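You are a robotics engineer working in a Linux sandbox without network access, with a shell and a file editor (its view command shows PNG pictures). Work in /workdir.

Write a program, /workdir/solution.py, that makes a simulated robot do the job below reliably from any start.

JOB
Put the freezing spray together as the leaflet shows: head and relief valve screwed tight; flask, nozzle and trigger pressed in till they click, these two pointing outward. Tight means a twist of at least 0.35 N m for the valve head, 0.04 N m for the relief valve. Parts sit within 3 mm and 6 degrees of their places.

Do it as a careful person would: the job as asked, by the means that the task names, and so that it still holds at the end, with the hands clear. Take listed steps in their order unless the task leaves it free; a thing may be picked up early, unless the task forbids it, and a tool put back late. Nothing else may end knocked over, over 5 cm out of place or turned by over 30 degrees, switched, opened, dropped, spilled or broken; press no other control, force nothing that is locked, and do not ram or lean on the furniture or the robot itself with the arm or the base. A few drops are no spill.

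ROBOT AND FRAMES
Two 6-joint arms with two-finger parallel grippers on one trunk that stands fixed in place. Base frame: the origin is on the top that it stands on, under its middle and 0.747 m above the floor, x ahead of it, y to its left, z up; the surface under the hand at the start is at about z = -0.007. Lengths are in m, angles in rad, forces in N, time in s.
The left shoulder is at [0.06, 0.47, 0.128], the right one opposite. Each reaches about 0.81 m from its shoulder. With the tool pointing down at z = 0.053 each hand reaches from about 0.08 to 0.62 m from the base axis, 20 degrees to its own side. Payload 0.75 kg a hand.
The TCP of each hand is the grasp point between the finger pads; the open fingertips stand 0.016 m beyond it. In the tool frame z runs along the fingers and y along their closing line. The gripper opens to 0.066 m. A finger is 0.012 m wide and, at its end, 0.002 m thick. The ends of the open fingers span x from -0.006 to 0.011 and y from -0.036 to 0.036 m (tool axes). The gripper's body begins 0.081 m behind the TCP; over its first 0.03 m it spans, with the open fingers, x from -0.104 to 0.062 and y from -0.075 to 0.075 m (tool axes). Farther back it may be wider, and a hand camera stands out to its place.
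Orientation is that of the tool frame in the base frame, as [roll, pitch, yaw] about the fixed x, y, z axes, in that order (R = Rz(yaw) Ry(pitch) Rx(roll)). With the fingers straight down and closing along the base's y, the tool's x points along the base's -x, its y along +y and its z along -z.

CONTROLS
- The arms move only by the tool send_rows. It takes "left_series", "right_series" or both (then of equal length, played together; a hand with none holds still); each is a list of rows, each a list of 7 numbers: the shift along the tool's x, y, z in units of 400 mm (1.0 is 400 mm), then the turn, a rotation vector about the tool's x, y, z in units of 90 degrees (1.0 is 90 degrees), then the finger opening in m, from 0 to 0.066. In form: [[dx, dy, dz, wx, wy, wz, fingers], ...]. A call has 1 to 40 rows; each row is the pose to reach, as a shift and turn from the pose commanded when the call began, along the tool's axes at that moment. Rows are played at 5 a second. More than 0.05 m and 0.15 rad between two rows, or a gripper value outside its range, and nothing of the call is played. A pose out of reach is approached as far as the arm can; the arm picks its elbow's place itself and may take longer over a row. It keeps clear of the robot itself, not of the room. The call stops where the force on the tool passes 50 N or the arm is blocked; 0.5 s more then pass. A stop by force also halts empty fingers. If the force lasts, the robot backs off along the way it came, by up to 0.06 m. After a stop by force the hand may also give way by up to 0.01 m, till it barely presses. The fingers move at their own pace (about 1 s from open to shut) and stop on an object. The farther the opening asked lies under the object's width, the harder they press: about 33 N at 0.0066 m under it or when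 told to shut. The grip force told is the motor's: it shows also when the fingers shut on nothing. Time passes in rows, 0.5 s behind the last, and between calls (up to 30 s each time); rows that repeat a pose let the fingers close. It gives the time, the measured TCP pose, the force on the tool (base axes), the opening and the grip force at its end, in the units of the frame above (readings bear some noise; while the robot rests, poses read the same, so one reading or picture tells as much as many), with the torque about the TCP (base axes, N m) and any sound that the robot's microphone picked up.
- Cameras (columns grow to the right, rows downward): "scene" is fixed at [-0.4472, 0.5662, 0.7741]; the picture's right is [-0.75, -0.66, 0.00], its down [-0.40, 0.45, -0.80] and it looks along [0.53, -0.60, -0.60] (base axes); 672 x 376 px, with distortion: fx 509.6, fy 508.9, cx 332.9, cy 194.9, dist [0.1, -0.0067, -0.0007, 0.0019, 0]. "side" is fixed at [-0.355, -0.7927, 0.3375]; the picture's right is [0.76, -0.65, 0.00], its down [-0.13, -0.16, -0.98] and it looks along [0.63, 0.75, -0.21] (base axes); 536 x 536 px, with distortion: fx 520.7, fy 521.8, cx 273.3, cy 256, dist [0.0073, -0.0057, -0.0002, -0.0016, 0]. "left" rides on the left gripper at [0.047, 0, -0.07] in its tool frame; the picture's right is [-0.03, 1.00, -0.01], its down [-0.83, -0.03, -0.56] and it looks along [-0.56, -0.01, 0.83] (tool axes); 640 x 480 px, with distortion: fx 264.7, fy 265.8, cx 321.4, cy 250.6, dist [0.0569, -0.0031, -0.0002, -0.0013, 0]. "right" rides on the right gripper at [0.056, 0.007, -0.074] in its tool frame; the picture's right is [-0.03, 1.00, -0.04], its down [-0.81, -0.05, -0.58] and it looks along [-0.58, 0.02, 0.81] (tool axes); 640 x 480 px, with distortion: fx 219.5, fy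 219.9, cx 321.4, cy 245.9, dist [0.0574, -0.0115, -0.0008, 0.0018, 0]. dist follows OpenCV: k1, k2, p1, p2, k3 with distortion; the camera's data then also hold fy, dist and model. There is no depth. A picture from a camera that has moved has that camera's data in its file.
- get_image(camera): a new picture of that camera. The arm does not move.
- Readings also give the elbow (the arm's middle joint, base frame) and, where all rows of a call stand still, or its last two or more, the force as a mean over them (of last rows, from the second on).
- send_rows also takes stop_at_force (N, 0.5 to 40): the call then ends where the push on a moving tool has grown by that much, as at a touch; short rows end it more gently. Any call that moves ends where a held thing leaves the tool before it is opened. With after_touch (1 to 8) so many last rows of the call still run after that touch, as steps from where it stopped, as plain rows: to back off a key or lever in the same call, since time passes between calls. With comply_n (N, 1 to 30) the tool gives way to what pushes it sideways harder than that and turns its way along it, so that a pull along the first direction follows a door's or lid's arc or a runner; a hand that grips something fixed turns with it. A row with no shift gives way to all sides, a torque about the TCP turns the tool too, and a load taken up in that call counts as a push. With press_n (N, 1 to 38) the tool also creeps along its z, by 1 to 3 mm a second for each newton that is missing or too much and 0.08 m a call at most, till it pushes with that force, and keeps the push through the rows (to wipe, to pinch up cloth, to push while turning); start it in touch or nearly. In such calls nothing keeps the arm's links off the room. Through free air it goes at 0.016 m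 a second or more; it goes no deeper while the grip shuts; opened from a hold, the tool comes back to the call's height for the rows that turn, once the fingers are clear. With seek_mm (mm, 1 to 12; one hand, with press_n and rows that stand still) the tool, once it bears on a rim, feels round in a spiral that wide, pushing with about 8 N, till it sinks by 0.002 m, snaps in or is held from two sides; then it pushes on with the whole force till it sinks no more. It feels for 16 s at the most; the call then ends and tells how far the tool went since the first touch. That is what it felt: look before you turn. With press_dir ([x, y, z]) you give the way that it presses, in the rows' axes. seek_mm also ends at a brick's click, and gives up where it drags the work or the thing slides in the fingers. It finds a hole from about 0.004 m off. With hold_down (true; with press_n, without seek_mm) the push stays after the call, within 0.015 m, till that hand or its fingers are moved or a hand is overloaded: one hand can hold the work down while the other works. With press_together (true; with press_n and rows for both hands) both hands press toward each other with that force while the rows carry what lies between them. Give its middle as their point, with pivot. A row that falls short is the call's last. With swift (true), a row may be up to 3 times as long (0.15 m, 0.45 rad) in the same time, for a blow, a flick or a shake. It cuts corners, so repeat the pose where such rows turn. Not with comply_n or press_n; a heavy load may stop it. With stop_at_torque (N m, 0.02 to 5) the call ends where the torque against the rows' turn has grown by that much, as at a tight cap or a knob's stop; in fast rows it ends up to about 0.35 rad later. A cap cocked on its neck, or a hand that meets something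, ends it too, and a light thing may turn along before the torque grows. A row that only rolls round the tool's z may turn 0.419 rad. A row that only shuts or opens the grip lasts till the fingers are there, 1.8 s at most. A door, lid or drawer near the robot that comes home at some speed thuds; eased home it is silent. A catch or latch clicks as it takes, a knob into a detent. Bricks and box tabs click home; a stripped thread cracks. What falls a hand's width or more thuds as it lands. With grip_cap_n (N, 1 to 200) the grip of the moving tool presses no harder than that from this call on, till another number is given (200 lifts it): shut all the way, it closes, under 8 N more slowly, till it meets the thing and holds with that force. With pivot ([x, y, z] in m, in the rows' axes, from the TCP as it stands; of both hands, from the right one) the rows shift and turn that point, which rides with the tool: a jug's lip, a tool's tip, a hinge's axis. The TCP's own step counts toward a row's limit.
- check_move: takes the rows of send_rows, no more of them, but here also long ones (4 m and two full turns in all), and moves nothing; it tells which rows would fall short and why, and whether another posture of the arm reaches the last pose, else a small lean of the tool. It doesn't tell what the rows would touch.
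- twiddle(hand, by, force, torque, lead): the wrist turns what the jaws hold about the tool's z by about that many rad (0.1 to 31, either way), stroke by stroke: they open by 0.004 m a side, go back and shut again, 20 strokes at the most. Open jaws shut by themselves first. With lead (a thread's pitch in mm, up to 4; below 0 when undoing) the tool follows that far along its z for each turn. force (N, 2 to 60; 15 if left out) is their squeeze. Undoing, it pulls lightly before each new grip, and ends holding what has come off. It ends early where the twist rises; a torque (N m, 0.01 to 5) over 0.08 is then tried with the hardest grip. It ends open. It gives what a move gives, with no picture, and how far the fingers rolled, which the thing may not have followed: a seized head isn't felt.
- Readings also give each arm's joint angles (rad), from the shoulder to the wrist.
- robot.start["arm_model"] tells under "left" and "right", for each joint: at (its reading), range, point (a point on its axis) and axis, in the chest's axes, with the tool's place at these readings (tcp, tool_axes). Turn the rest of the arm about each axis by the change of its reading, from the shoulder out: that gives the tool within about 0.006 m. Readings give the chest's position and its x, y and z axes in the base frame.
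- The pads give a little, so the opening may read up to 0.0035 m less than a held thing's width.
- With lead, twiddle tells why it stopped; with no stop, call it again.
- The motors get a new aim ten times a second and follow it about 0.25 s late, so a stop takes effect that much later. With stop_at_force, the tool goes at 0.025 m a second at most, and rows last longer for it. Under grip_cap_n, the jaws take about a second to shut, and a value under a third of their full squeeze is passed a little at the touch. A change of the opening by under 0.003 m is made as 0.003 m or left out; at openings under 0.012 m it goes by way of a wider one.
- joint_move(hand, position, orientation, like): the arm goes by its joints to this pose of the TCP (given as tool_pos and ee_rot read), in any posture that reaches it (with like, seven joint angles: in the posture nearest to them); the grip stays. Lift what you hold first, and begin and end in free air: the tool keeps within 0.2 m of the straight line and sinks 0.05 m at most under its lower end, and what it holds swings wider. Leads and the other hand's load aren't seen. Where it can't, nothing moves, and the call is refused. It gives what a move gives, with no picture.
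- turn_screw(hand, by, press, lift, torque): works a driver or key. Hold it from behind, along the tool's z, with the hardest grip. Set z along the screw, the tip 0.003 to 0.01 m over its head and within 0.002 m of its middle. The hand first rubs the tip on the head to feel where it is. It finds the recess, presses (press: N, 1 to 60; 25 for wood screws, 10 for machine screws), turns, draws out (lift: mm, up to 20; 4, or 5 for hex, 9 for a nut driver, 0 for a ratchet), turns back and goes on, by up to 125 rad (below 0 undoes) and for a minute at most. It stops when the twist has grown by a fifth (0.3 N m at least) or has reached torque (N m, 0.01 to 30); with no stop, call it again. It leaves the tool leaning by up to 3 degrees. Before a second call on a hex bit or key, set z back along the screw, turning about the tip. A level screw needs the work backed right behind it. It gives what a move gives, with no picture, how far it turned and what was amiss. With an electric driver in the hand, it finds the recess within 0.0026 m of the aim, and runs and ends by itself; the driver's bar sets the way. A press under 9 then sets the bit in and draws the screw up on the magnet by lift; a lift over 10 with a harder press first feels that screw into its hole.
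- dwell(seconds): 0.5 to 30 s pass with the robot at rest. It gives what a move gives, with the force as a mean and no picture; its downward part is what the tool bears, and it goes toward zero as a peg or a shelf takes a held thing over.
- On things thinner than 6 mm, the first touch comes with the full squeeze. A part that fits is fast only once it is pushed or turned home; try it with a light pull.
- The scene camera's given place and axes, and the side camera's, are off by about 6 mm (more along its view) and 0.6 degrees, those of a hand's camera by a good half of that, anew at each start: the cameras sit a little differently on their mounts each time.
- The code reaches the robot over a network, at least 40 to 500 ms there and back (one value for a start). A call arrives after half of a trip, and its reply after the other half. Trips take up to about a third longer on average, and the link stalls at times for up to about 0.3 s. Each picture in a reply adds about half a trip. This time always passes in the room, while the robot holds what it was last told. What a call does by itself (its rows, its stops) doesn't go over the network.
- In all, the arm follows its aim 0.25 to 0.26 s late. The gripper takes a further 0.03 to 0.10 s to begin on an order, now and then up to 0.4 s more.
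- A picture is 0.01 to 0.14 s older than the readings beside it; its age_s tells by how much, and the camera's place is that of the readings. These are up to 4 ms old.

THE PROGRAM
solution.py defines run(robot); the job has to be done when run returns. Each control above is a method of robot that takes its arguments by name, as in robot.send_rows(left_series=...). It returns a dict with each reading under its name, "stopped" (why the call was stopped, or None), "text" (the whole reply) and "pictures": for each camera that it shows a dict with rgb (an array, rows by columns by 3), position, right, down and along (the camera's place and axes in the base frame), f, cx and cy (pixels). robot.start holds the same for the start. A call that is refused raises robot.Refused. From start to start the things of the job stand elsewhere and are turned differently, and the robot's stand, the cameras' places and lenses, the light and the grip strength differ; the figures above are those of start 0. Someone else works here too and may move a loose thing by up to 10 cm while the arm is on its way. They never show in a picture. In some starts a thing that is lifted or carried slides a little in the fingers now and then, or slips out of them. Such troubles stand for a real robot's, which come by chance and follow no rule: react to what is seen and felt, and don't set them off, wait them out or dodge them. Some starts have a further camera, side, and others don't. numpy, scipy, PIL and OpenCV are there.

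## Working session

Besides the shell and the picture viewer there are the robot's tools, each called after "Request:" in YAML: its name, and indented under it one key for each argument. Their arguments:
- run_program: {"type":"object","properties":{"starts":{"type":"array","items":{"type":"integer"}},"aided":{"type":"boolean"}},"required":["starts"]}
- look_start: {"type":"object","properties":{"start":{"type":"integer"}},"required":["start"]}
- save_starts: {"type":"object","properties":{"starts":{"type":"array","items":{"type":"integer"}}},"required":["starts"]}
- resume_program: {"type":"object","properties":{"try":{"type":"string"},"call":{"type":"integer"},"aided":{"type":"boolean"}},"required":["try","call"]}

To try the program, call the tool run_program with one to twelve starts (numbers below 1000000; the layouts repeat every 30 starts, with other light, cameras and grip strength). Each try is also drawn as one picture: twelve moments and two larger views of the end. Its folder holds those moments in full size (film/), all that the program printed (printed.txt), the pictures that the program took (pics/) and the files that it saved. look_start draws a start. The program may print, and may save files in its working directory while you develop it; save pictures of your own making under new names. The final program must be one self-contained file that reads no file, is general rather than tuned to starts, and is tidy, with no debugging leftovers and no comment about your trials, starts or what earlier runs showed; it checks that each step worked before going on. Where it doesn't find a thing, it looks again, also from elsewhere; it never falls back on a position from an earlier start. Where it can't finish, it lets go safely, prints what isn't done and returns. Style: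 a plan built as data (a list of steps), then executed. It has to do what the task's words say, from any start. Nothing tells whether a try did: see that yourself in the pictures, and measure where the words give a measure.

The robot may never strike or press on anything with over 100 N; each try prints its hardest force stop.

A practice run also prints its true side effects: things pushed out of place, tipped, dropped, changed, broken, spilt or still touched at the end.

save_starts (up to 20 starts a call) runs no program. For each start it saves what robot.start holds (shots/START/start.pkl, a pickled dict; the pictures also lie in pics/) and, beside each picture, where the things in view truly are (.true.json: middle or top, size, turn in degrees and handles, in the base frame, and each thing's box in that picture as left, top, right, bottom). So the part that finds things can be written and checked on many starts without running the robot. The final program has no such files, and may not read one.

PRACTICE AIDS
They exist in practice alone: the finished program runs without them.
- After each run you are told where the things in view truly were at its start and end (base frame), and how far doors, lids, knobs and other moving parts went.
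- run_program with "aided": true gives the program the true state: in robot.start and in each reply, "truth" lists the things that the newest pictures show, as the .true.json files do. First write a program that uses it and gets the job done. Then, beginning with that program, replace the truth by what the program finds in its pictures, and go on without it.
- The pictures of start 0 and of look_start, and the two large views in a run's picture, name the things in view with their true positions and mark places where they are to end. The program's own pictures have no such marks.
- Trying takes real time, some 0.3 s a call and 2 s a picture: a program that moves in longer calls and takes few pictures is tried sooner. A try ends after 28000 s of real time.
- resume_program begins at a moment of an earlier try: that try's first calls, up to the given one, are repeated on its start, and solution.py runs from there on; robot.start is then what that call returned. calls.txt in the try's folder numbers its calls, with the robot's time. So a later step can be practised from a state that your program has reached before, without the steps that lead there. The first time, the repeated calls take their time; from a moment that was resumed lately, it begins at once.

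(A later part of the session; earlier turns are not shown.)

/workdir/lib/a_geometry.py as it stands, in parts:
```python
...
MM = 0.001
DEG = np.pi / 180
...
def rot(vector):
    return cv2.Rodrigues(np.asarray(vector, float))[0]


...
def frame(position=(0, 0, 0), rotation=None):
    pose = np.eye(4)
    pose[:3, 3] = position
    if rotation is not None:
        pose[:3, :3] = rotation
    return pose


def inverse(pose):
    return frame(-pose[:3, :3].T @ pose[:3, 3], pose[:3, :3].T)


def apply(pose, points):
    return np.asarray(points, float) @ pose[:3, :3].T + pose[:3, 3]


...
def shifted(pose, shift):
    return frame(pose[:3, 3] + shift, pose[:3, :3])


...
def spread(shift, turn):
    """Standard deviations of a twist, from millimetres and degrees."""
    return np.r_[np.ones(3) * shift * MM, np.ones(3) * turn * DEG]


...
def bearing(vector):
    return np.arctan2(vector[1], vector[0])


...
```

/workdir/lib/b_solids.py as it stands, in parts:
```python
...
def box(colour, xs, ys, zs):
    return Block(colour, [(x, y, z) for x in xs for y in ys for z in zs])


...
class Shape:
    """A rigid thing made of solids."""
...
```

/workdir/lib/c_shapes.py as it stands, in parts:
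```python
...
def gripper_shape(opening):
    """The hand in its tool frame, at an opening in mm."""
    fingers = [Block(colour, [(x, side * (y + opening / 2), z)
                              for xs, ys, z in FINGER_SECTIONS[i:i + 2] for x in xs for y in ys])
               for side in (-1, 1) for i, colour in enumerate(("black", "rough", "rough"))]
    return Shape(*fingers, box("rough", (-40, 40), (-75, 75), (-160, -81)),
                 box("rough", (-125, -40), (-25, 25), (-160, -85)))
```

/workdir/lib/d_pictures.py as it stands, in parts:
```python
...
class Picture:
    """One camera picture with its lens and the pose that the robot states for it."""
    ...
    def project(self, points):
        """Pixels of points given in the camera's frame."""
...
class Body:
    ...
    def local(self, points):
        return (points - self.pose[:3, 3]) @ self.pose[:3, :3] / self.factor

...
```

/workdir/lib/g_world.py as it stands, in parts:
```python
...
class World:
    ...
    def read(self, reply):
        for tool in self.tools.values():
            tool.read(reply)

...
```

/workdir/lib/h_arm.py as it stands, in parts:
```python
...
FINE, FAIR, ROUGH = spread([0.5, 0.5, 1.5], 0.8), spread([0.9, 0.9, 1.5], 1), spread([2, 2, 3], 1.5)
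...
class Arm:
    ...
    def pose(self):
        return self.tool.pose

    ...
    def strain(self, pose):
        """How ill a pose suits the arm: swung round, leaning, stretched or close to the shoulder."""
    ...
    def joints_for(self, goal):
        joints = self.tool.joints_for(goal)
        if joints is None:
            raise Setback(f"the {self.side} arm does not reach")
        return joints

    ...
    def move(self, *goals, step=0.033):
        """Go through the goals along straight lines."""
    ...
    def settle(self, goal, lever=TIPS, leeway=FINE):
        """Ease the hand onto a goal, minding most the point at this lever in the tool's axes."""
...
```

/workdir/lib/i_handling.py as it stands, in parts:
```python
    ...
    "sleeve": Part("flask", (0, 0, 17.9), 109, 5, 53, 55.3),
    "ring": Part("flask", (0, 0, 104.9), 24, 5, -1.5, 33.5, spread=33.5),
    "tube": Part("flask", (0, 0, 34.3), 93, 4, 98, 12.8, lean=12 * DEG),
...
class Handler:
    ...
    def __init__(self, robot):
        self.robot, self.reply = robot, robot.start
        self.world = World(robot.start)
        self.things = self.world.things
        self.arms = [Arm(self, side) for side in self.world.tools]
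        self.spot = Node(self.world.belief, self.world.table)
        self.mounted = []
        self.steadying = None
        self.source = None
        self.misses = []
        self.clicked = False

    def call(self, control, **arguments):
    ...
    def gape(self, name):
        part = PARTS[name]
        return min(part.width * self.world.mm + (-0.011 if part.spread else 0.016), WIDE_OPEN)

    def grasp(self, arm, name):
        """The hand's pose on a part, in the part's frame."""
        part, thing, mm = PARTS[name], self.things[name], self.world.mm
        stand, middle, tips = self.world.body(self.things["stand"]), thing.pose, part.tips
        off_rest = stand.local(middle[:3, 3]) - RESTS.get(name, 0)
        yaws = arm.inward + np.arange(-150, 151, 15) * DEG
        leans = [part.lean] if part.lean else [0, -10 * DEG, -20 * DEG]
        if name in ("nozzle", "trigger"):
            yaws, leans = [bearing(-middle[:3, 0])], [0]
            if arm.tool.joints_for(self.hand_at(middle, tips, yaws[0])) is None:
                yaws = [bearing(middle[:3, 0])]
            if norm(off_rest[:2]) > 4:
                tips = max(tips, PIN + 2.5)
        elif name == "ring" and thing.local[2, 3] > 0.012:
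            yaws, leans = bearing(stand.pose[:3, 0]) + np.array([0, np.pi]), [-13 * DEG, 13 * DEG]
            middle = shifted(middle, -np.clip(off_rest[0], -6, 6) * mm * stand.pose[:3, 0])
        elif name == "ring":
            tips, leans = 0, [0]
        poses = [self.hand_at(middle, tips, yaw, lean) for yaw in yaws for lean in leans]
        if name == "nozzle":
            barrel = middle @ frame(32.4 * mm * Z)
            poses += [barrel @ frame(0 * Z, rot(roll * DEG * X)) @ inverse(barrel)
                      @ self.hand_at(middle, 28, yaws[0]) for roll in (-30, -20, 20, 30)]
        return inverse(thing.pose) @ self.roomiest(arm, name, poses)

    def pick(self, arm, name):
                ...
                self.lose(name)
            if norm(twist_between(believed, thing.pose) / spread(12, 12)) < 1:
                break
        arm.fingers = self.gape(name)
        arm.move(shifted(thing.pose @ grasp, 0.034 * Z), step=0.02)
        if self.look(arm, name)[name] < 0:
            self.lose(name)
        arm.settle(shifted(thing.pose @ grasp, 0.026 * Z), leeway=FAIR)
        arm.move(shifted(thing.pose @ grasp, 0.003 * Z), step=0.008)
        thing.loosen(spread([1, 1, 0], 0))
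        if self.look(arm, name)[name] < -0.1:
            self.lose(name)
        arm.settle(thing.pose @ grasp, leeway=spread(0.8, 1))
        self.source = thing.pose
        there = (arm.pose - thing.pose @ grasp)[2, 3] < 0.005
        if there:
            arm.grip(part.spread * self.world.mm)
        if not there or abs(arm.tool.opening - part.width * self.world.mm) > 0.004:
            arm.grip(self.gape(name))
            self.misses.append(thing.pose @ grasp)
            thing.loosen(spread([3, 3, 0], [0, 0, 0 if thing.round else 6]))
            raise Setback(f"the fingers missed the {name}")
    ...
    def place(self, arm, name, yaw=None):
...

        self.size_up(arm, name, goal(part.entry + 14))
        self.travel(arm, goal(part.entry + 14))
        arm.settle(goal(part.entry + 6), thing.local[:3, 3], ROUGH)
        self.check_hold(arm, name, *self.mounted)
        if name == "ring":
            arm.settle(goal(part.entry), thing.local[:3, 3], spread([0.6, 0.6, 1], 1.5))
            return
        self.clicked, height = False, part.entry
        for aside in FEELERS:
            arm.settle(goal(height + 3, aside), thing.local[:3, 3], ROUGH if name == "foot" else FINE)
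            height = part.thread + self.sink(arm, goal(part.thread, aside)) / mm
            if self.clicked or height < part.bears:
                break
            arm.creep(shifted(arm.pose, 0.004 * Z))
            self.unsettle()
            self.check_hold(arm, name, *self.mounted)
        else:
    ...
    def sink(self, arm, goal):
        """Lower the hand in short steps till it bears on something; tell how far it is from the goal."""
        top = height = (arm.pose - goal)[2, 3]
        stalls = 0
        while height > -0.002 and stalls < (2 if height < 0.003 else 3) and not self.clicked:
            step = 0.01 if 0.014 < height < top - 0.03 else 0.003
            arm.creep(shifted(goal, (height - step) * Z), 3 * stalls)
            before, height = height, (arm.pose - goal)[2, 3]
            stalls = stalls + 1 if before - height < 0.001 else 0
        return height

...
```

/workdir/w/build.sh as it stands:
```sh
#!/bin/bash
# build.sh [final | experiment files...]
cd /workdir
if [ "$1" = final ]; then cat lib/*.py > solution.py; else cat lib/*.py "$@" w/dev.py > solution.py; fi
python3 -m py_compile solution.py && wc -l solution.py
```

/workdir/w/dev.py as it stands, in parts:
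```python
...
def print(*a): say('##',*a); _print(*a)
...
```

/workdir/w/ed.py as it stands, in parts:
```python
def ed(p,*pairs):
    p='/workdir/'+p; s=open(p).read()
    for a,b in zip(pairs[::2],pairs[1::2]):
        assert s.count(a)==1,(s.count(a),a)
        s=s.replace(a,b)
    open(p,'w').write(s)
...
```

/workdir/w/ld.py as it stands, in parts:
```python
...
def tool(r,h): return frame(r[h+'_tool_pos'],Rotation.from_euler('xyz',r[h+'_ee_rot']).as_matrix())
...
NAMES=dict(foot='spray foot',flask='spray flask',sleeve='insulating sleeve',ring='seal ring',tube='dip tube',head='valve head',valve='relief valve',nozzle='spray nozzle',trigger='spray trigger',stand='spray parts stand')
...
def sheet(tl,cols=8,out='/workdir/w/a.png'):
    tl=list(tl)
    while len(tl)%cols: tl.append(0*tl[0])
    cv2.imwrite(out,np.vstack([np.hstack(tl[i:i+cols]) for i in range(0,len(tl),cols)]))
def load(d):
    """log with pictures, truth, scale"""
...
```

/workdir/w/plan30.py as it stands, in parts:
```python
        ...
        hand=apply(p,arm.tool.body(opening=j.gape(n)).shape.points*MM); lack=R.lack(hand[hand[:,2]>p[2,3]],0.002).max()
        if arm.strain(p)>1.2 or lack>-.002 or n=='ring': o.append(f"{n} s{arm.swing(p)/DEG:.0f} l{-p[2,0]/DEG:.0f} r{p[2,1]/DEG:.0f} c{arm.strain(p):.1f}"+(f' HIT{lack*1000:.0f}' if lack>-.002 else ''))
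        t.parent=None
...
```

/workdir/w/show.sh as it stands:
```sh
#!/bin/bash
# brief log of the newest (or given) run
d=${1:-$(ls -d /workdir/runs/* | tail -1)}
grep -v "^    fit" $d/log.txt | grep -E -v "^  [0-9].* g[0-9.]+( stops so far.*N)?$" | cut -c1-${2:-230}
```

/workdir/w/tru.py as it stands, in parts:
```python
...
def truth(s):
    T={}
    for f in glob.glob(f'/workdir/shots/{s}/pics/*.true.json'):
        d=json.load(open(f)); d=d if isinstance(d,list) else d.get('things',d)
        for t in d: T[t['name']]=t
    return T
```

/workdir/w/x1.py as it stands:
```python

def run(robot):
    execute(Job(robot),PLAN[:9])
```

View /workdir/runs/047_start19/film.png

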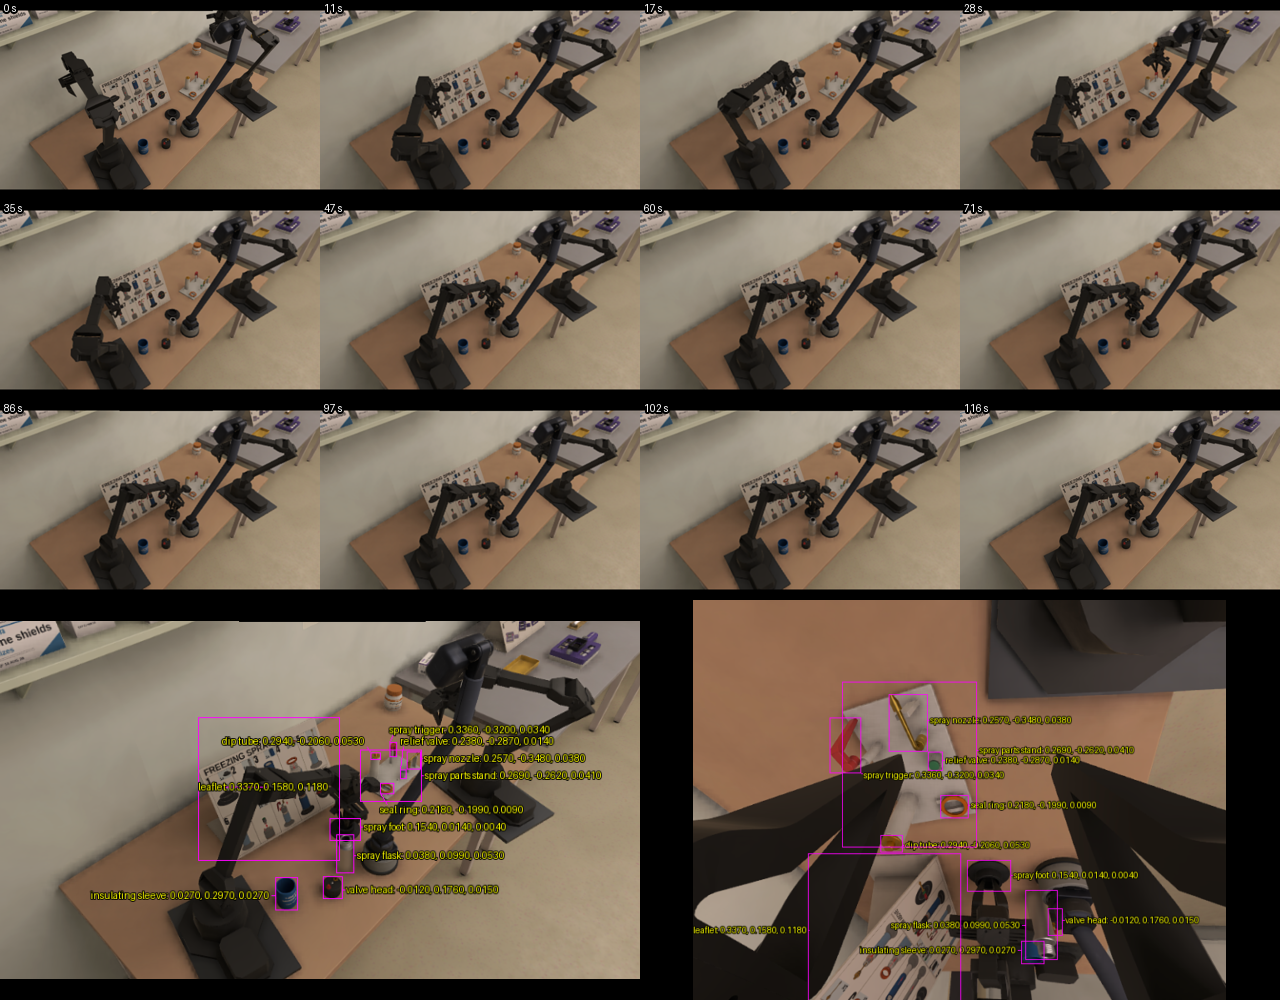

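```bash
cd /workdir && export OMP_NUM_THREADS=1 OPENBLAS_NUM_THREADS=1 && cat w/off.py w/ld.py && cat lib/d_pictures.py | head -70 && for s in $(ls shots); do ls shots/$s/pics | grep -c side.png | tr '\n' ' '; done
```

```text
# offline job from a checkpoint: exec this, then j=job_at(run,step,call)
import os; os.makedirs('/tmp/off',exist_ok=True); os.chdir('/tmp/off')
exec(open('/workdir/w/ld.py').read()); _tile,_tpose=tile,tpose
exec(open('/workdir/w/dev.py').read()); print=_print
class Fake:
    Refused=KeyError
def job_at(run,step,call=None):
    j=restore(Fake(),run,step); L=pickle.load(open(f'/workdir/runs/{run}/log.pkl','rb')); j.L=L
    if call: j.reply=L[call]; j.world.read(j.reply)
    return j
import glob,pickle,sys,os,time
PIXEL_SHIFT=float(os.environ.get('PS',0))
for _f in sorted(glob.glob('/workdir/lib/*.py')): exec(compile(open(_f).read(),_f,'exec'))
np.set_printoptions(precision=2,suppress=True,linewidth=200)
def tool(r,h): return frame(r[h+'_tool_pos'],Rotation.from_euler('xyz',r[h+'_ee_rot']).as_matrix())
def canvas(pic,s=2): return cv2.resize((255*(pic.rgb[...,::-1]/255)**.7).astype(np.uint8),None,fx=s,fy=s,interpolation=cv2.INTER_CUBIC)
def dots(im,px,col=(0,255,255),s=2):
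    for u in px: cv2.circle(im,tuple(int(v) for v in np.round(((u+.5)*s-.5)*8)),5,col,-1,cv2.LINE_AA,3)
NAMES=dict(foot='spray foot',flask='spray flask',sleeve='insulating sleeve',ring='seal ring',tube='dip tube',head='valve head',valve='relief valve',nozzle='spray nozzle',trigger='spray trigger',stand='spray parts stand')
def tpose(T,n,k):
    t=T[NAMES[n]]; R=rot(Z*(t.get('yaw',0)+(180 if n=='trigger' else 0))*DEG)
    z=t['foot_top_z'][0] if 'foot_top_z' in t else t['top_z']-.0045*k
    return frame(np.r_[t['centre'][:2],z+(.05*k if n=='trigger' else 0)]+R@X*k*dict(nozzle=-.0285,trigger=-.0155).get(n,0),R)
def tile(fit,label='',S=240):
    o=fit.outline()
    if o is None: return np.zeros((S,S,3),np.uint8)
    lo,hi=o.pixels.min(0),o.pixels.max(0); c=(lo+hi)/2; s=S*.8/(hi-lo).max()
    im=cv2.warpAffine((255*(fit.picture.rgb[...,::-1].clip(0,255)/255)**.8).astype(np.uint8),np.array([[s,0,S/2-s*c[0]],[0,s,S/2-s*c[1]]]),(S,S),flags=cv2.INTER_CUBIC)
    for u in o.pixels: cv2.circle(im,tuple(int(v) for v in ((u-c)*s+S/2)*8),6,(255,255,0),-1,cv2.LINE_AA,3)
    im=im[::-1,::-1].copy(); cv2.putText(im,f'{label} {fit.support:.2f} s{fit.seen:.1f}',(2,12),0,.42,(0,0,0),3); cv2.putText(im,f'{label} {fit.support:.2f} s{fit.seen:.1f}',(2,12),0,.42,(0,255,255),1); return im
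def sheet(tl,cols=8,out='/workdir/w/a.png'):
    tl=list(tl)
    while len(tl)%cols: tl.append(0*tl[0])
    cv2.imwrite(out,np.vstack([np.hstack(tl[i:i+cols]) for i in range(0,len(tl),cols)]))
def load(d):
    """log with pictures, truth, scale"""
    L=pickle.load(open(d+'/log.pkl','rb')); T={}; F={c:sorted(glob.glob(f'{d}/pics/*_{c}.png'),key=lambda f:int(os.path.basename(f).split('_')[0])) for c in('left','right','scene','side')}
    if len(F['left']+F['right'])>sum(c in('left','right') for r in L for c in r.get('pictures',{})): print('picture count differs')
    for i,r in enumerate(L):
        for t in r.get('truth',[]): T.setdefault(t['name'],t)
        for c,p in r.get('pictures',{}).items():
            if p['rgb'] is None: p['file']=F[c].pop(0) if F[c] else None
    return L,T,(T['spray parts stand']['size'][0]/.22 if T else None)
def pic(p): return p if p['rgb'] is not None else {**p,'rgb':cv2.imread(p['file'])[...,::-1]}
def views_of(w,L,first=1,last=None):
    out=[]; rep=L[0]
    for i,r in enumerate(L[:last]):
        if 'time' in r: rep=r; continue
        for h,c in r['pictures'].items():
            if h in w.tools and i>=first: v=View(w.cameras[h],rep,pic(c)); v.n=i; v.tool=w.tools[h]; out.append(v)
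    return out
def world_of(L):
    w=World(dict(L[0],pictures={c:pic(p) for c,p in L[0]['pictures'].items()}))
    return w
def refits(d,want=lambda r:True):
    L,_,_=load(d); P={}
    for r in pickle.load(open(d+'/fits.pkl','rb')):
        r['name']=r['bodies'][0][0]
        if not want(r): continue
        if r['n'] not in P: P={r['n']:Picture(pic(L[r['n']]['pictures'][r['side']]),r['cast'])}
        B=[Body(SHAPES[k] if k in SHAPES else SQUASHED[k[:-1]] if str(k)[-1]=='*' else TRUNK_SHAPE if k=='trunk' else gripper_shape(k),p,s) for k,p,s in r['bodies']]
        yield r,Fit(P[r['n']],r['camera'],B[0],B[1:],r['prior'])


# ---------------------------------------------------------------- pictures

def ramp(value, low, high):
    return np.clip((value - low) / (high - low), 0, 1)


def likeness(colour, rgb):
    """How well pixels fit a named colour, from 0 to 1."""
    r, g, b = np.moveaxis(np.log(rgb + 8), -1, 0)
    light = ramp(rgb.max(-1), 35, 70)
    return {
        "black": lambda: ramp(rgb.max(-1), 125, 85),
        "blue": lambda: ramp(b - r, 0.3, 0.55),
        "red": lambda: ramp(r - g, 0.3, 0.55),
        "orange": lambda: ramp(r - g, 0.18, 0.33) * ramp(r - b, 0.4, 0.65),
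        "green": lambda: ramp(g - r, 0.15, 0.35),
        "brass": lambda: ramp(g - b, 0.15, 0.36) * ramp(r - g, 0.55, 0.38),
        "steel": lambda: light,
        "mirror": lambda: light,
        "white": lambda: light,
    }[colour]()


def remap(image, pixels):
    flat = pixels.reshape(len(pixels), -1, 2).astype(np.float32)
    found = cv2.remap(image, flat, None, cv2.INTER_LINEAR, borderMode=cv2.BORDER_REPLICATE)
    return found.reshape(pixels.shape[:-1] + image.shape[2:])


class Picture:
    """One camera picture with its lens and the pose that the robot states for it."""

    def __init__(self, data, cast=1.0):
        self.rgb = cv2.GaussianBlur(np.divide(data["rgb"], cast, dtype=np.float32), (0, 0), 0.7)
        self.size = np.array(self.rgb.shape[1::-1])
        axes = np.array([data["right"], data["down"], data["along"]]).T
        self.stated = frame(data["position"], Rotation.from_matrix(axes).as_matrix())
        self.focal = np.array([data["f"], data.get("fy", data["f"])])
        self.centre = np.array([data["cx"], data["cy"]])
        self.dist = data.get("dist", np.zeros(5))

    def project(self, points):
        """Pixels of points given in the camera's frame."""
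        k1, k2, p1, p2, k3 = self.dist
        x, y = np.moveaxis(points[..., :2] / np.maximum(points[..., 2:], 1e-4), -1, 0)
        r2 = np.minimum(x * x + y * y, 3.5)
        radial = 1 + r2 * (k1 + r2 * (k2 + r2 * k3))
        xy, xx, yy = (np.clip(v, -3.5, 3.5) for v in (x * y, x * x, y * y))
        bent = np.stack([x * radial + 2 * p1 * xy + p2 * (r2 + 2 * xx),
                         y * radial + 2 * p2 * xy + p1 * (r2 + 2 * yy)], -1)
        return bent * self.focal + self.centre

    def contains(self, pixels, margin=4):
        return np.all((pixels > margin) & (pixels < self.size - 1 - margin), axis=-1)

    @cached_property
    def edges(self):
        """How clear an edge each pixel lies on, for each of eight directions."""
        gx, gy = (cv2.transform(cv2.Sobel(self.rgb, -1, i, 1 - i, scale=1 / 8), np.eye(3) - 0.13)
                  for i in (1, 0))
        xx, xy, yy = (np.einsum("ijk,ijk->ij", u, v) for u, v in ((gx, gx), (gx, gy), (gy, gy)))
        angle = np.arange(8, dtype=np.float32)[:, None, None] * (np.pi / 4)
        slope = np.sqrt(abs((xx + yy) / 2 + (xx - yy) / 2 * np.cos(angle) + xy * np.sin(angle)))
        slope = np.maximum(slope - 1.5 * np.roll(slope, 4, 0), 0)
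        return (255 * slope ** 2 / (slope ** 2 + 9)).astype(np.uint8)

    @lru_cache(maxsize=8)
    def edge_maps(self, colour):
1 1 1 1 1 1 1 1 1 1 1 1 1 1 1 1 1 1 1 1 1 1 1 1 1 1 1 1 1 1 1 1 1 1 1 1 1 1 1 
```

```bash
cd /workdir && export OMP_NUM_THREADS=1 OPENBLAS_NUM_THREADS=1 && cat > w/t2.py <<'E'
exec(open('/workdir/w/ld.py').read())
tl=[]
for s in (0,1,2,3,4,5):
    st=pickle.load(open(f'/workdir/shots/{s}/start.pkl','rb'))
    for cam,h in(('side','right'),('scene','left')):
        P=Picture(st['pictures'][cam]); T=tool(st,h)
        pts=np.vstack([x.points for x in gripper_shape(66).solids])*MM
        px=P.project(apply(inverse(P.stated)@T,pts)); lo,hi=px.min(0),px.max(0); c=(lo+hi)/2; S=400; k=S*.8/(hi-lo).max()
        im=cv2.warpAffine((255*(st['pictures'][cam]['rgb'][...,::-1]/255)**.55).astype(np.uint8),np.array([[k,0,S/2-k*c[0]],[0,k,S/2-k*c[1]]]),(S,S),flags=cv2.INTER_CUBIC)
        for u in px[::3]: cv2.circle(im,tuple(int(v) for v in ((u-c)*k+S/2)*8),4,(255,255,0),-1,cv2.LINE_AA,3)
        tl.append(im)
sheet(tl,4)
E
python w/t2.py
```

```text
(no output)
```

View /workdir/w/a.png

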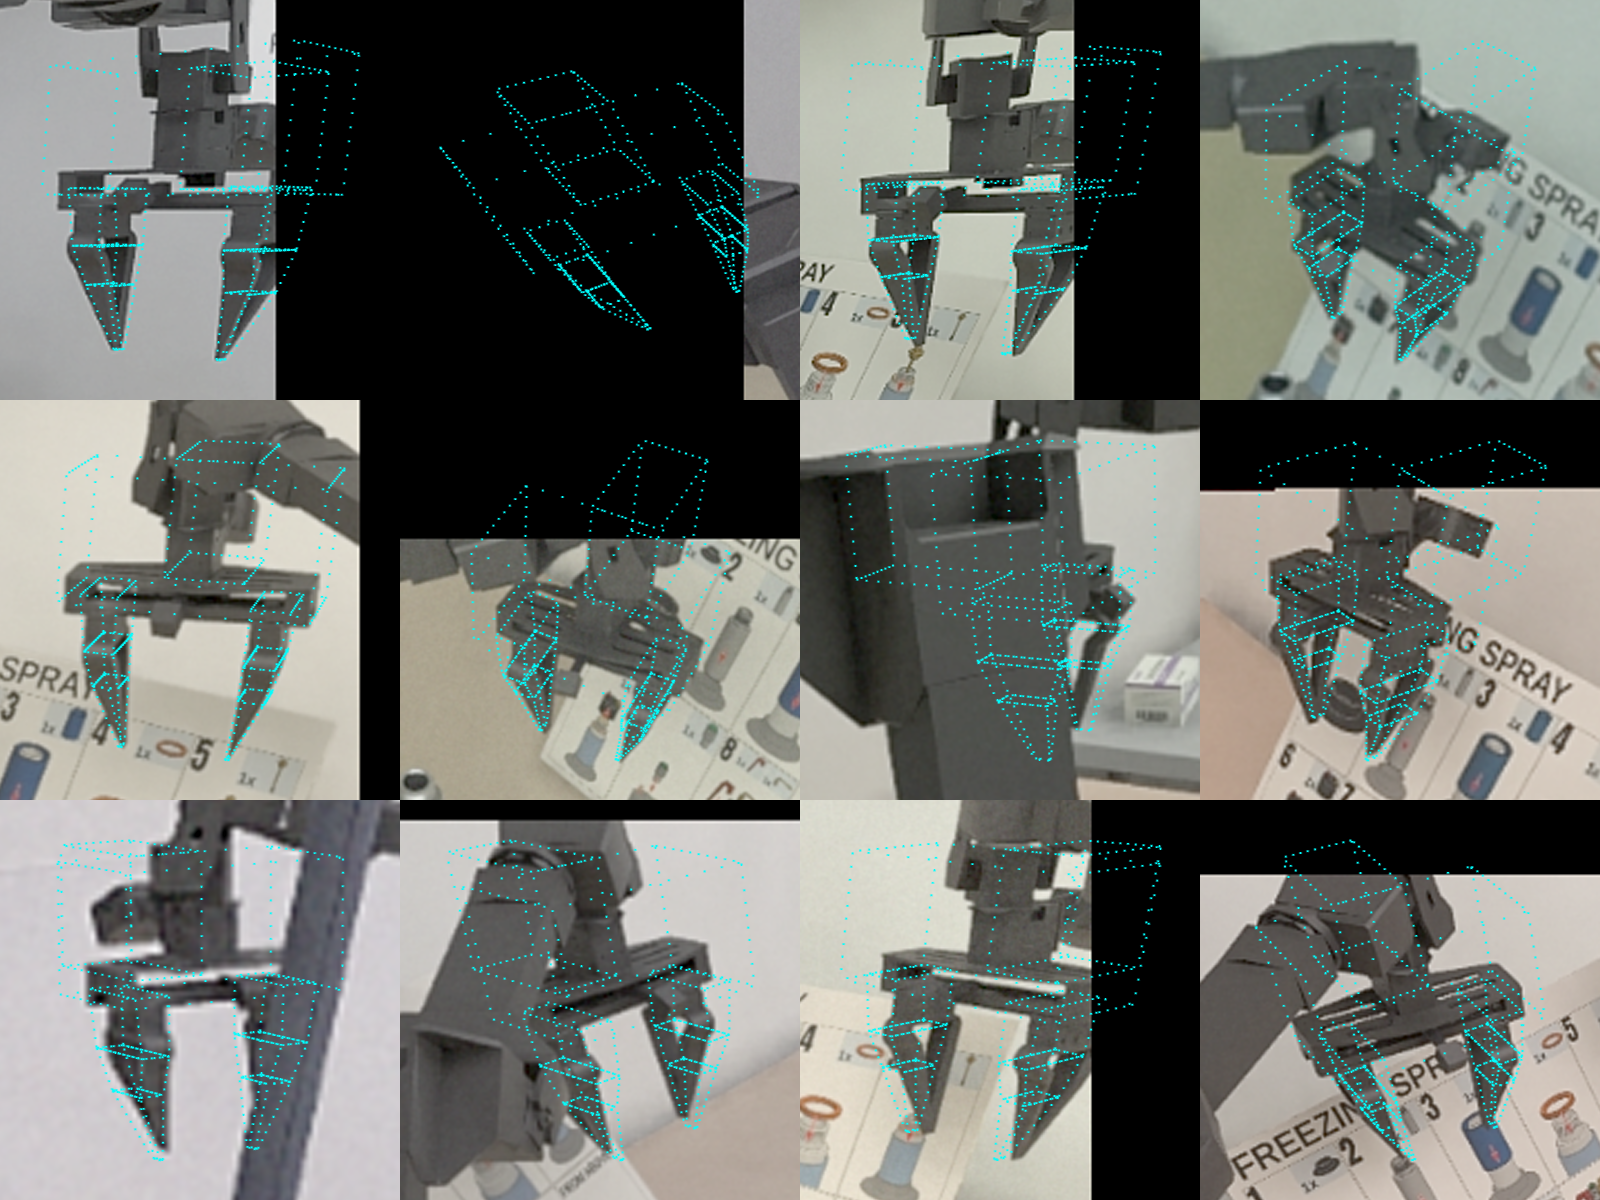

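```bash
cd /workdir && export OMP_NUM_THREADS=1 OPENBLAS_NUM_THREADS=1 && cat w/ed.py && python - <<'E'
exec(open('/workdir/w/ld.py').read())
P=[]
for s in os.listdir('shots'):
    st=pickle.load(open(f'shots/{s}/start.pkl','rb'))
    for h in('left','right'): P.append((inverse(tool(st,h))@Picture(st['pictures'][h]).stated)[:3,3]*1000)
print(np.min(P,0),np.max(P,0))
exec(open('w/ed.py').read())
ed('lib/c_shapes.py','''    return Shape(*fingers, box("rough", (-40, 40), (-75, 75), (-160, -81)),
                 box("rough", (-125, -40), (-25, 25), (-160, -85)))''','''    rail = box("rough", (-26, 26), (-75, 75), (-92, -68))
    housing = box("rough", (-110, 26), (-25, 25), (-140, -95))
    camera = box("rough", (66, 70), (-15, 15), (-90, -60))
    return Shape(*fingers, rail, housing, camera)''')
ed('lib/i_handling.py','''(0, 0, 104.9), 24, 5, -1.5, 33.5, spread=33.5)''','''(0, 0, 104.9), 23.5, 5, 0, 34, spread=34)''',
'(-0.011 if part.spread else 0.016)','(-0.014 if part.spread else 0.016)',
'''        elif name == "ring" and thing.local[2, 3] > 0.012:
            yaws, leans = bearing(stand.pose[:3, 0]) + np.array([0, np.pi]), [-13 * DEG, 13 * DEG]
            middle = shifted(middle, -np.clip(off_rest[0], -6, 6) * mm * stand.pose[:3, 0])
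        elif name == "ring":
            tips, leans = 0, [0]
''','''        elif name == "ring":
            across_bars = abs(np.sin(yaws - bearing(stand.pose[:3, 0]))) > 0.7
            yaws, leans = yaws[across_bars], [0]
''',
'''        arm.settle(thing.pose @ grasp, leeway=spread(0.8, 1))
''','''        if part.tips:
            arm.settle(thing.pose @ grasp, leeway=spread(0.8, 1))
        else:
            arm.settle(shifted(thing.pose @ grasp, 0.004 * Z), leeway=FAIR)
            self.sink(arm, shifted(thing.pose @ grasp, -0.001 * Z))
''',
'''        arm.move(shifted(thing.pose @ grasp, 0.003 * Z), step=0.008)
''','''        arm.move(shifted(thing.pose @ grasp, (0.003 if part.tips else 0.006) * Z), step=0.008)
''',
'''        top = height = (arm.pose - goal)[2, 3]
        stalls = 0
''','''        top = height = (arm.pose - goal)[2, 3]
        self.clicked, stalls = False, 0
''',
'''        self.clicked, height = False, part.entry
''','''        height = part.entry
''')
ed('lib/j_job.py','''                self.clicked = False
''','')
E
python w/plan30.py $(seq 0 29)
```

```text
def ed(p,*pairs):
    p='/workdir/'+p; s=open(p).read()
    for a,b in zip(pairs[::2],pairs[1::2]):
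        assert s.count(a)==1,(s.count(a),a)
        s=s.replace(a,b)
    open(p,'w').write(s)
def meth(p,name,new):
    """replace a whole method"""
    import re
    p='/workdir/'+p; s=open(p).read(); assert s.count(f'    def {name}(')==1,name
    i=s.index(f'    def {name}('); m=re.compile(r'\n\n+(?=    [d@#]|[^ \n])').search(s,i); j=m.start()+1 if m else len(s)
    open(p,'w').write(s[:i]+new.strip('\n')+'\n'+s[j:] if new else s[:i]+s[j+1:])
[ 46.02  -8.38 -73.61] [ 57.1    9.3  -66.29]
0 | ring s-105 l-0 r0 c1.7
1 | ring s-135 l-0 r0 c2.8
2 | ring s-105 l-0 r0 c1.7
3 | ring s-75 l-0 r0 c0.9
4 | ring s-120 l-0 r0 c2.2
5 | ring s-120 l-0 r0 c2.2
6 | ring s-120 l-0 r0 c2.2
7 | ring s-120 l-0 r0 c2.2
8 | ring s-105 l-0 r0 c1.7
9 | ring s-120 l-0 r0 c2.2
10 | ring s60 l-0 r0 c0.5
11 | ring s-120 l-0 r0 c2.2 | nozzle s145 l0 r29 c66.8
12 | ring s-105 l-0 r0 c1.7
13 | ring s-135 l-0 r0 c2.8 | nozzle s44 l-0 r20 c2.2
14 | ring s-135 l-0 r0 c2.8 | valve s-90 l-0 r0 c1.2
15 | ring s-120 l-0 r0 c2.2
16 | ring s-135 l-0 r0 c2.8
17 | ring s-120 l-0 r0 c2.2
18 | ring s-120 l-0 r0 c2.2
19 | ring s-120 l-0 r0 c2.2
20 | ring s-105 l-0 r0 c1.7
21 | ring s-90 l-0 r0 c1.2
22 | ring s-150 l-0 r0 c3.4
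23 | ring s-135 l-0 r0 c2.8 | nozzle s-100 l-0 r0 c1.5
24 | foot s75 l-10 r0 c1.3 | ring s-120 l-0 r0 c2.2
25 | ring s-105 l-0 r0 c1.7
26 | ring s-150 l-0 r0 c3.4 | nozzle s174 l-0 r0 c4.6
27 -
28 | ring s-105 l-0 r0 c1.7
29 | foot s105 l-10 r0 c2.2 | ring s-120 l-0 r0 c2.2
```

```bash
cd /workdir && export OMP_NUM_THREADS=1 OPENBLAS_NUM_THREADS=1 && cat w/tru.py && python - <<'E'
exec(open('/workdir/w/ld.py').read()); exec(open('/workdir/w/tru.py').read())
for s in list(range(30))+[57]:
    if not os.path.exists(f'shots/{s}'): continue
    T=truth(s)
    print(s,*[f"{n}{np.round(np.array(t['centre'][:2])*1000).astype(int)} {np.round(np.array(t.get('size',[0]))*1000).astype(int)} y{t.get('yaw')}" for n,t in T.items() if n not in NAMES.values()],sep=' | ')
E
```

```text
import json,glob,numpy as np
def truth(s):
    T={}
    for f in glob.glob(f'/workdir/shots/{s}/pics/*.true.json'):
        d=json.load(open(f)); d=d if isinstance(d,list) else d.get('things',d)
        for t in d: T[t['name']]=t
    return T
0 | drying beads tub[ 449 -695] [67 65 89] y-134.0
1 | leaflet[470  34] [411 189 260] y-98.0 | drying beads tub[ 427 -572] [77 75 88] y-159.0
2 | leaflet[ 427 -134] [424 194 268] y-110.0
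3 | leaflet[487 191] [397 182 251] y-86.0
4 | leaflet[437 173] [432 198 273] y-69.0
5 | leaflet[352 115] [393 180 248] y-78.0
6 | leaflet[430 -18] [432 198 273] y-92.0
7
8 | drying beads tub[ 417 -586] [69 67 88] y-56.0 | leaflet[369  50] [400 183 252] y-99.0
9 | leaflet[410 222] [419 192 265] y-87.0
10 | leaflet[468 -21] [448 206 283] y-109.0 | drying beads tub[ 475 -551] [73 71 86] y-94.0
11 | leaflet[403  69] [417 191 264] y-89.0 | drying beads tub[ 429 -608] [77 75 86] y-87.0
12 | leaflet[438  77] [406 186 256] y-87.0
13 | leaflet[411 169] [419 192 265] y-85.0 | drying beads tub[ 550 -467] [73 71 91] y-58.0
14 | leaflet[481 108] [452 207 286] y-78.0
15 | leaflet[493   3] [447 205 282] y-85.0 | drying beads tub[ 607 -502] [77 75 89] y-115.0
16 | leaflet[477 170] [442 203 279] y-90.0
17 | leaflet[467  94] [413 189 261] y-90.0
18 | leaflet[480 -58] [446 205 282] y-110.0 | drying beads tub[ 506 -533] [73 72 97] y-141.0
19 | leaflet[337 158] [400 183 253] y-84.0 | drying beads tub[ 602 -542] [71 69 89] y-101.0
20 | leaflet[364 -48] [448 205 283] y-89.0 | drying beads tub[ 557 -581] [67 65 90] y-92.0
21 | leaflet[462   3] [428 196 270] y-80.0
22 | leaflet[444  97] [448 205 283] y-82.0
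23 | leaflet[405 213] [388 178 245] y-87.0
24 | leaflet[373 203] [451 207 285] y-71.0
25 | leaflet[383 157] [397 182 251] y-92.0
26 | leaflet[477  82] [399 183 252] y-92.0
27 | drying beads tub[ 418 -732] [72 70 89] y-103.0 | leaflet[ 389 -104] [435 200 275] y-101.0
28
29 | leaflet[415  48] [403 185 255] y-91.0 | drying beads tub[ 349 -614] [76 74 90] y-74.0
```

```bash
cd /workdir && export OMP_NUM_THREADS=1 OPENBLAS_NUM_THREADS=1 && python - <<'E'
exec(open('w/ed.py').read())
ed('w/plan30.py','''        if arm.strain(p)>1.2 or lack>-.002 or n=='ring': o.append(''','''        lf=truth(s).get('leaflet'); gap=1
        if lf:
            q=apply(inverse(frame([*lf['centre'][:2],0],rot(Z*(lf['yaw']+90)*DEG))),hand); a,b,c=lf['size']; gap=np.maximum(abs(q[:,1])-a/2,-b/2*(1-q[:,2]/c)-q[:,0]).min()
        if gap<.04: o.append(f'{n} LEAF{gap*1000:.0f}')
        if arm.strain(p)>2.5 or lack>-.002: o.append(f"j{arm.tool.joints_for(p)[5]/DEG:.0f} "+''')
E
python w/plan30.py $(seq 0 29) | grep '|'; w/build.sh w/x1.py
```

```text
1 | j122 ring s-135 l-0 r0 c2.8
2 | trigger LEAF28
5 | sleeve LEAF25
8 | flask LEAF26
11 | j-111 nozzle s145 l0 r29 c66.8
13 | j114 ring s-135 l-0 r0 c2.8
14 | flask LEAF35 | sleeve LEAF16 | j111 ring s-135 l-0 r0 c2.8
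16 | j116 ring s-135 l-0 r0 c2.8
20 | sleeve LEAF34
21 | flask LEAF31
22 | j126 ring s-150 l-0 r0 c3.4
23 | flask LEAF30 | j120 ring s-135 l-0 r0 c2.8
25 | tube LEAF35
26 | j125 ring s-150 l-0 r0 c3.4 | tube LEAF38 | j161 nozzle s174 l-0 r0 c4.6
2029 solution.py
```

Request:
run_program:
  starts: [20,26]
  aided: true

```text
start 20: the program ran to its end; ended at 470 s after 318 calls; force stops 0; side effects: none; picture: runs/051_start20/film.png
truly, at the start (base frame, m): spray foot middle [0.151, 0.09, 0.009], turned -74.0 degrees; insulating sleeve middle [0.256, 0.244, 0.033], turned -58.0 degrees; seal ring middle [0.054, -0.108, 0.014]; dip tube middle [0.126, -0.127, 0.059], turned 130.0 degrees; spray flask middle [0.157, 0.282, 0.058], turned -93.0 degrees; valve head middle [0.032, 0.334, 0.02], turned -54.0 degrees; relief valve middle [0.047, -0.191, 0.019], turned -69.0 degrees; spray nozzle middle [0.058, -0.258, 0.043], turned -88.0 degrees; spray trigger middle [0.131, -0.254, 0.039], turned 90.0 degrees; leaflet middle [0.364, -0.048, 0.138], turned -89.0 degrees; drying beads tub middle [0.557, -0.581, 0.042], turned -92.0 degrees; spray parts stand middle [0.089, -0.177, 0.047], turned -88.0 degrees
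truly, at the end (base frame, m): spray foot middle [0.123, -0.001, 0.009], turned -24.0 degrees; insulating sleeve middle [0.122, 0.0, 0.058], turned -117.0 degrees; seal ring middle [0.039, -0.114, 0.014]; dip tube middle [0.121, -0.133, 0.059], turned 130.0 degrees; spray flask middle [0.123, -0.001, 0.066], turned -94.0 degrees; valve head middle [0.032, 0.334, 0.02], turned -54.0 degrees; relief valve middle [0.042, -0.199, 0.019], turned -69.0 degrees; spray nozzle middle [0.053, -0.264, 0.043], turned -88.0 degrees; spray trigger middle [0.126, -0.26, 0.039], turned 91.0 degrees; spray parts stand middle [0.084, -0.183, 0.047], turned -88.0 degrees; leaflet middle [0.364, -0.048, 0.138], turned -89.0 degrees
Setback (lay the seal ring round the neck): the ring does not show in the fingers
Setback (lay the seal ring round the neck): the ring does not show in the fingers
Setback (lay the seal ring round the neck): the ring does not show in the fingers
Setback (lay the seal ring round the neck): the ring does not show in the fingers
Not done: lay the seal ring round the neck; hang the dip tube into the flask; set the valve head on the neck; hold the spray steady; screw the valve head tight
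319 calls, 526 s, cpu 85 s

start 26: the program ran to its end; ended at 385 s after 285 calls; force stops 0; side effects: w cryo seal is still touched; picture: runs/051_start26/film.png
truly, at the start (base frame, m): spray foot middle [0.223, 0.113, 0.007], turned -77.0 degrees; insulating sleeve middle [0.194, 0.393, 0.03], turned -119.0 degrees; seal ring middle [0.269, -0.007, 0.011]; dip tube middle [0.322, -0.079, 0.055], turned -35.0 degrees; spray flask middle [0.257, 0.214, 0.055], turned -91.0 degrees; valve head middle [0.067, 0.283, 0.018], turned -30.0 degrees; relief valve middle [0.256, -0.061, 0.017], turned 7.0 degrees; spray nozzle middle [0.201, -0.148, 0.041], turned 84.0 degrees; spray trigger middle [0.279, -0.174, 0.036], turned 63.0 degrees; spray parts stand middle [0.267, -0.087, 0.044], turned -111.0 degrees; leaflet middle [0.477, 0.082, 0.12], turned -92.0 degrees
truly, at the end (base frame, m): spray foot middle [0.123, -0.015, 0.007], turned -47.0 degrees; insulating sleeve middle [0.123, -0.015, 0.055], turned -159.0 degrees; seal ring middle [0.18, -0.387, 0.202]; dip tube middle [0.386, -0.123, 0.004], turned -128.0 degrees; spray flask middle [0.123, -0.015, 0.063], turned -91.0 degrees; valve head middle [0.067, 0.283, 0.018], turned -30.0 degrees; relief valve middle [0.253, -0.064, 0.017], turned 8.0 degrees; spray nozzle middle [0.198, -0.151, 0.041], turned 81.0 degrees; spray trigger middle [0.276, -0.176, 0.036], turned 63.0 degrees; spray parts stand middle [0.263, -0.089, 0.044], turned -110.0 degrees; leaflet middle [0.477, 0.082, 0.12], turned -92.0 degrees
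Setback (lay the seal ring round the neck): the ring does not show in the fingers
Setback (lay the seal ring round the neck): not found: ring
Setback (lay the seal ring round the neck): the ring does not show in the fingers
Setback (lay the seal ring round the neck): the ring does not show in the fingers
Not done: lay the seal ring round the neck; hang the dip tube into the flask; set the valve head on the neck; hold the spray steady; screw the valve head tight
286 calls, 504 s, cpu 70 s
```

```bash
cd /workdir && cat w/sh.sh w/lg.sh; w/sh.sh 051_start20 150; w/sh.sh 051_start26 150
```

```text
#!/bin/bash
# compact log: sh.sh run [width]
/workdir/w/show.sh /workdir/runs/$1 400 | sed -E 's/ z\[[^>]*>//; s/ T \[[^]]*\]//; s/ F \[[^]]*\]//; s/ +/ /g; s/the (right|left) tool went since the first touch//; s/; the commanded pose is now the measured one//' | awk '/^turn/{printf "%s ",$4; t=1; next} /^true *$/{next} /^search [a-z]* 8 True/{next} {if(t)print ""; t=0; print}' | grep -v "^true [a-z]*\[[^]]*\]y[-0-9]*t[0-9]*$" | cut -c1-${2:-130}
#!/bin/bash
# lg.sh run from to  (call numbers)
awk -v a=$2 -v b=$3 '/^  [0-9]/{n=$1} n>=a&&n<=b' /workdir/runs/$1/log.txt | sed -E 's/ T \[[^]]*\]//; s/\{position[^}]*\}//; s/ +/ /g' | cut -c1-${4:-170}
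== 0 survey call 0 real 0 k 0.970
== 1 set_foot call 21 real 78 k 0.953
search trigger 1 False [ 133.7 -240.1 49.7] -90 <trigger [0.131, -0.254, 0.039] y90.0 t0
in hand foot swing -0 [-0. 0. 0.4] [ 0.9 -0.2] op 0.5
sink left 0.2 False
seen 
== 2 mount flask call 48 real 127 k 0.956
in hand flask swing 0 [ 0.4 0. -0.8] [ 0.9 -0.1] op -0.1
sink left 1.4 False
 84 t141.7 {left: 3} [124.2 -1.6 121.1] op32.2 g30.9 heard: snap
seen flask[0. 0. 0.1]t0 / flask[0. 0. 0.3]y-70t0 
== 3 mount sleeve call 90 real 180 k 0.958
in hand sleeve swing -0 [-0.5 -0. -0.6] [0.4 0.1] op -1.4
sink left -1.7 False
seen sleeve[ 0. 0.2 -0.5]t0 / sleeve[-0.9 -1.1 -0.2]y-23t0 
== 4 mount ring call 141 real 248 k 0.959
sink left 0.6 False
ring est [ -70.4 -108.9 7.4] [-0. -0.] true [ -70. -106. 6.8] [ 0.9 -1.1]
in hand ring swing -105 [ 2.6 -0.6 24.1] [ 3.5 -5.3] op 0.2
## Setback (lay the seal ring round the neck): the ring does not show in the fingers
== None recover call 162 real 287 k 0.958
search ring 1 False [ 5.6 -0.6 40.9] 165 <ring [0.05, -0.11, 0.012] yNone tNone z0.018>
== 4 mount ring call 165 real 291 k 0.958
search ring 8 False [ 5.6 -0.6 40.9] 165 <ring [0.05, -0.11, 0.012] yNone tNone z0.018>
search ring 10 True [ 52.5 -110.3 4.9] 0 <ring [0.05, -0.11, 0.012] yNone tNone z0.018>
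sink left 0.8 False
ring est [ -72.3 -108.4 7.5] [ 0. -0.] true [ -73. -106. 6.8] [-6.3 -3.3]
in hand ring swing -120 [ 4.3 -3.5 22.6] [-3.2 -3.4] op -0.4
## Setback (lay the seal ring round the neck): the ring does not show in the fingers
== None recover call 228 real 386 k 0.958
search ring 1 False [ 7.3 -3.5 39.4] 151 <ring [0.046, -0.109, 0.013] yNone tNone z0.017>
== 4 mount ring call 231 real 389 k 0.958
sink left -0.1 False
ring est [ -75.4 -104.6 7.7] [0. 0.] true [ -79. -107. 6.8] [ 0.8 -2.4]
in hand ring swing -105 [ 3.8 -3.5 22. ] [-3.3 -1.5] op -0.3
## Setback (lay the seal ring round the neck): the ring does not show in the fingers
== None recover call 272 real 455 k 0.957
search ring 1 False [ 6.8 -3.5 38.8] 165 <ring [0.042, -0.11, 0.014] yNone tNone z0.016>
== 4 mount ring call 275 real 458 k 0.957
sink left 0.7 False
ring est [ -78.8 -103.7 7.3] [0. 0.] true [ -81. -108. 6.8] [ 0.7 -4.8]
in hand ring swing -120 [ 1.2 -6.2 21.5] [-2. -2.] op -0.3
## Setback (lay the seal ring round the neck): the ring does not show in the fingers
== None recover call 314 real 521 k 0.956
search ring 1 False [ 4.2 -6.2 38.3] 150 <ring [0.039, -0.114, 0.014] yNone tNone z0.016>
== None give_up call 317 real 524 k 0.956
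## Not done: lay the seal ring round the neck; hang the dip tube into the flask; set the valve head on the neck; hold the spray steady; screw the valv
## 319 calls, 526 s, cpu 85 s
== 0 survey call 0 real 0 k 0.970
== 1 set_foot call 21 real 66 k 0.949
in hand foot swing 15 [-0.1 -0. 0.1] [ 0.8 -0. ] op 0.4
sink left 1.5 False
seen 
== 2 mount flask call 49 real 113 k 0.948
in hand flask swing 0 [ 1.1 0.1 -1.3] [ 0.5 -1. ] op 0.0
sink left 1.4 False
 86 t133.8 {left: 3} [124.1 -21.2 120.4] op32.0 g33.3 heard: snap
seen flask[-0. 0. 0.1]t0 / flask[0. 0. 0.3]y-45t0 
== 3 mount sleeve call 92 real 159 k 0.950
in hand sleeve swing 45 [ 0.6 -0. 0.1] [ 0.4 -0. ] op -0.9
sink left -2.4 False
seen sleeve[ 0.6 0.2 -1.7]t0 / sleeve[ 0. 0. -0.2]y-68t0 
== 4 mount ring call 143 real 215 k 0.951
sink left 1.4 False
ring est [145.5 8.1 6.9] [-0. 0.] true [148. 11. 7.8] [0. 0.]
## Setback (lay the seal ring round the neck): the ring does not show in the fingers
== None recover call 161 real 244 k 0.949
search ring 1 False [ 1.8 -2.8 18. ] 120 <ring [0.271, -0.003, 0.147] yNone tNone z0.149>
== 4 mount ring call 164 real 252 k 0.949
search ring 8 False [ 1.8 -2.8 18. ] 120 <ring [0.181, -0.087, 0.201] yNone tNone z0.205>
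search ring 10 False [ 1.8 -2.8 18. ] 120 <ring [0.082, -0.317, 0.2] yNone tNone z0.205>
## Setback (lay the seal ring round the neck): not found: ring
== None recover call 204 real 378 k 0.949
search ring 1 False [ 1.8 -2.8 18. ] 120 <ring [0.082, -0.317, 0.208] yNone tNone z0.212>
== 4 mount ring call 207 real 393 k 0.949
 208 t288.5 {right: 6} [ 181.1 -386.2 215.8] op66.0 g0.0 heard: thud
sink left 0.2 False
ring est [ 255.4 -323.1 -9.4] [-2.2 5.4] true [ 252. -324. -8.2] [-0.3 4.2]
in hand ring swing 30 [ 2.4 -2.3 20.9] [-2.7 2.6] op -0.3
## Setback (lay the seal ring round the neck): the ring does not show in the fingers
== None recover call 245 real 444 k 0.950
search ring 1 False [ 5.4 -2.3 37.7] -60 <ring [0.376, -0.34, -0.004] yNone tNone z-0.002>
== 4 mount ring call 248 real 447 k 0.950
sink left -0.3 False
ring est [ 254.8 -326.2 -7.9] [ 0. -0.] true [ 255. -325. -8.2] [0. 0.]
## Setback (lay the seal ring round the neck): the ring does not show in the fingers
== None recover call 281 real 490 k 0.950
search ring 1 False [ 2.6 2. 16.1] -60 <ring [0.379, -0.34, 0.152] yNone tNone z0.154>
== None give_up call 284 real 499 k 0.950
## Not done: lay the seal ring round the neck; hang the dip tube into the flask; set the valve head on the neck; hold the spray steady; screw the valv
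## 286 calls, 504 s, cpu 70 s
```

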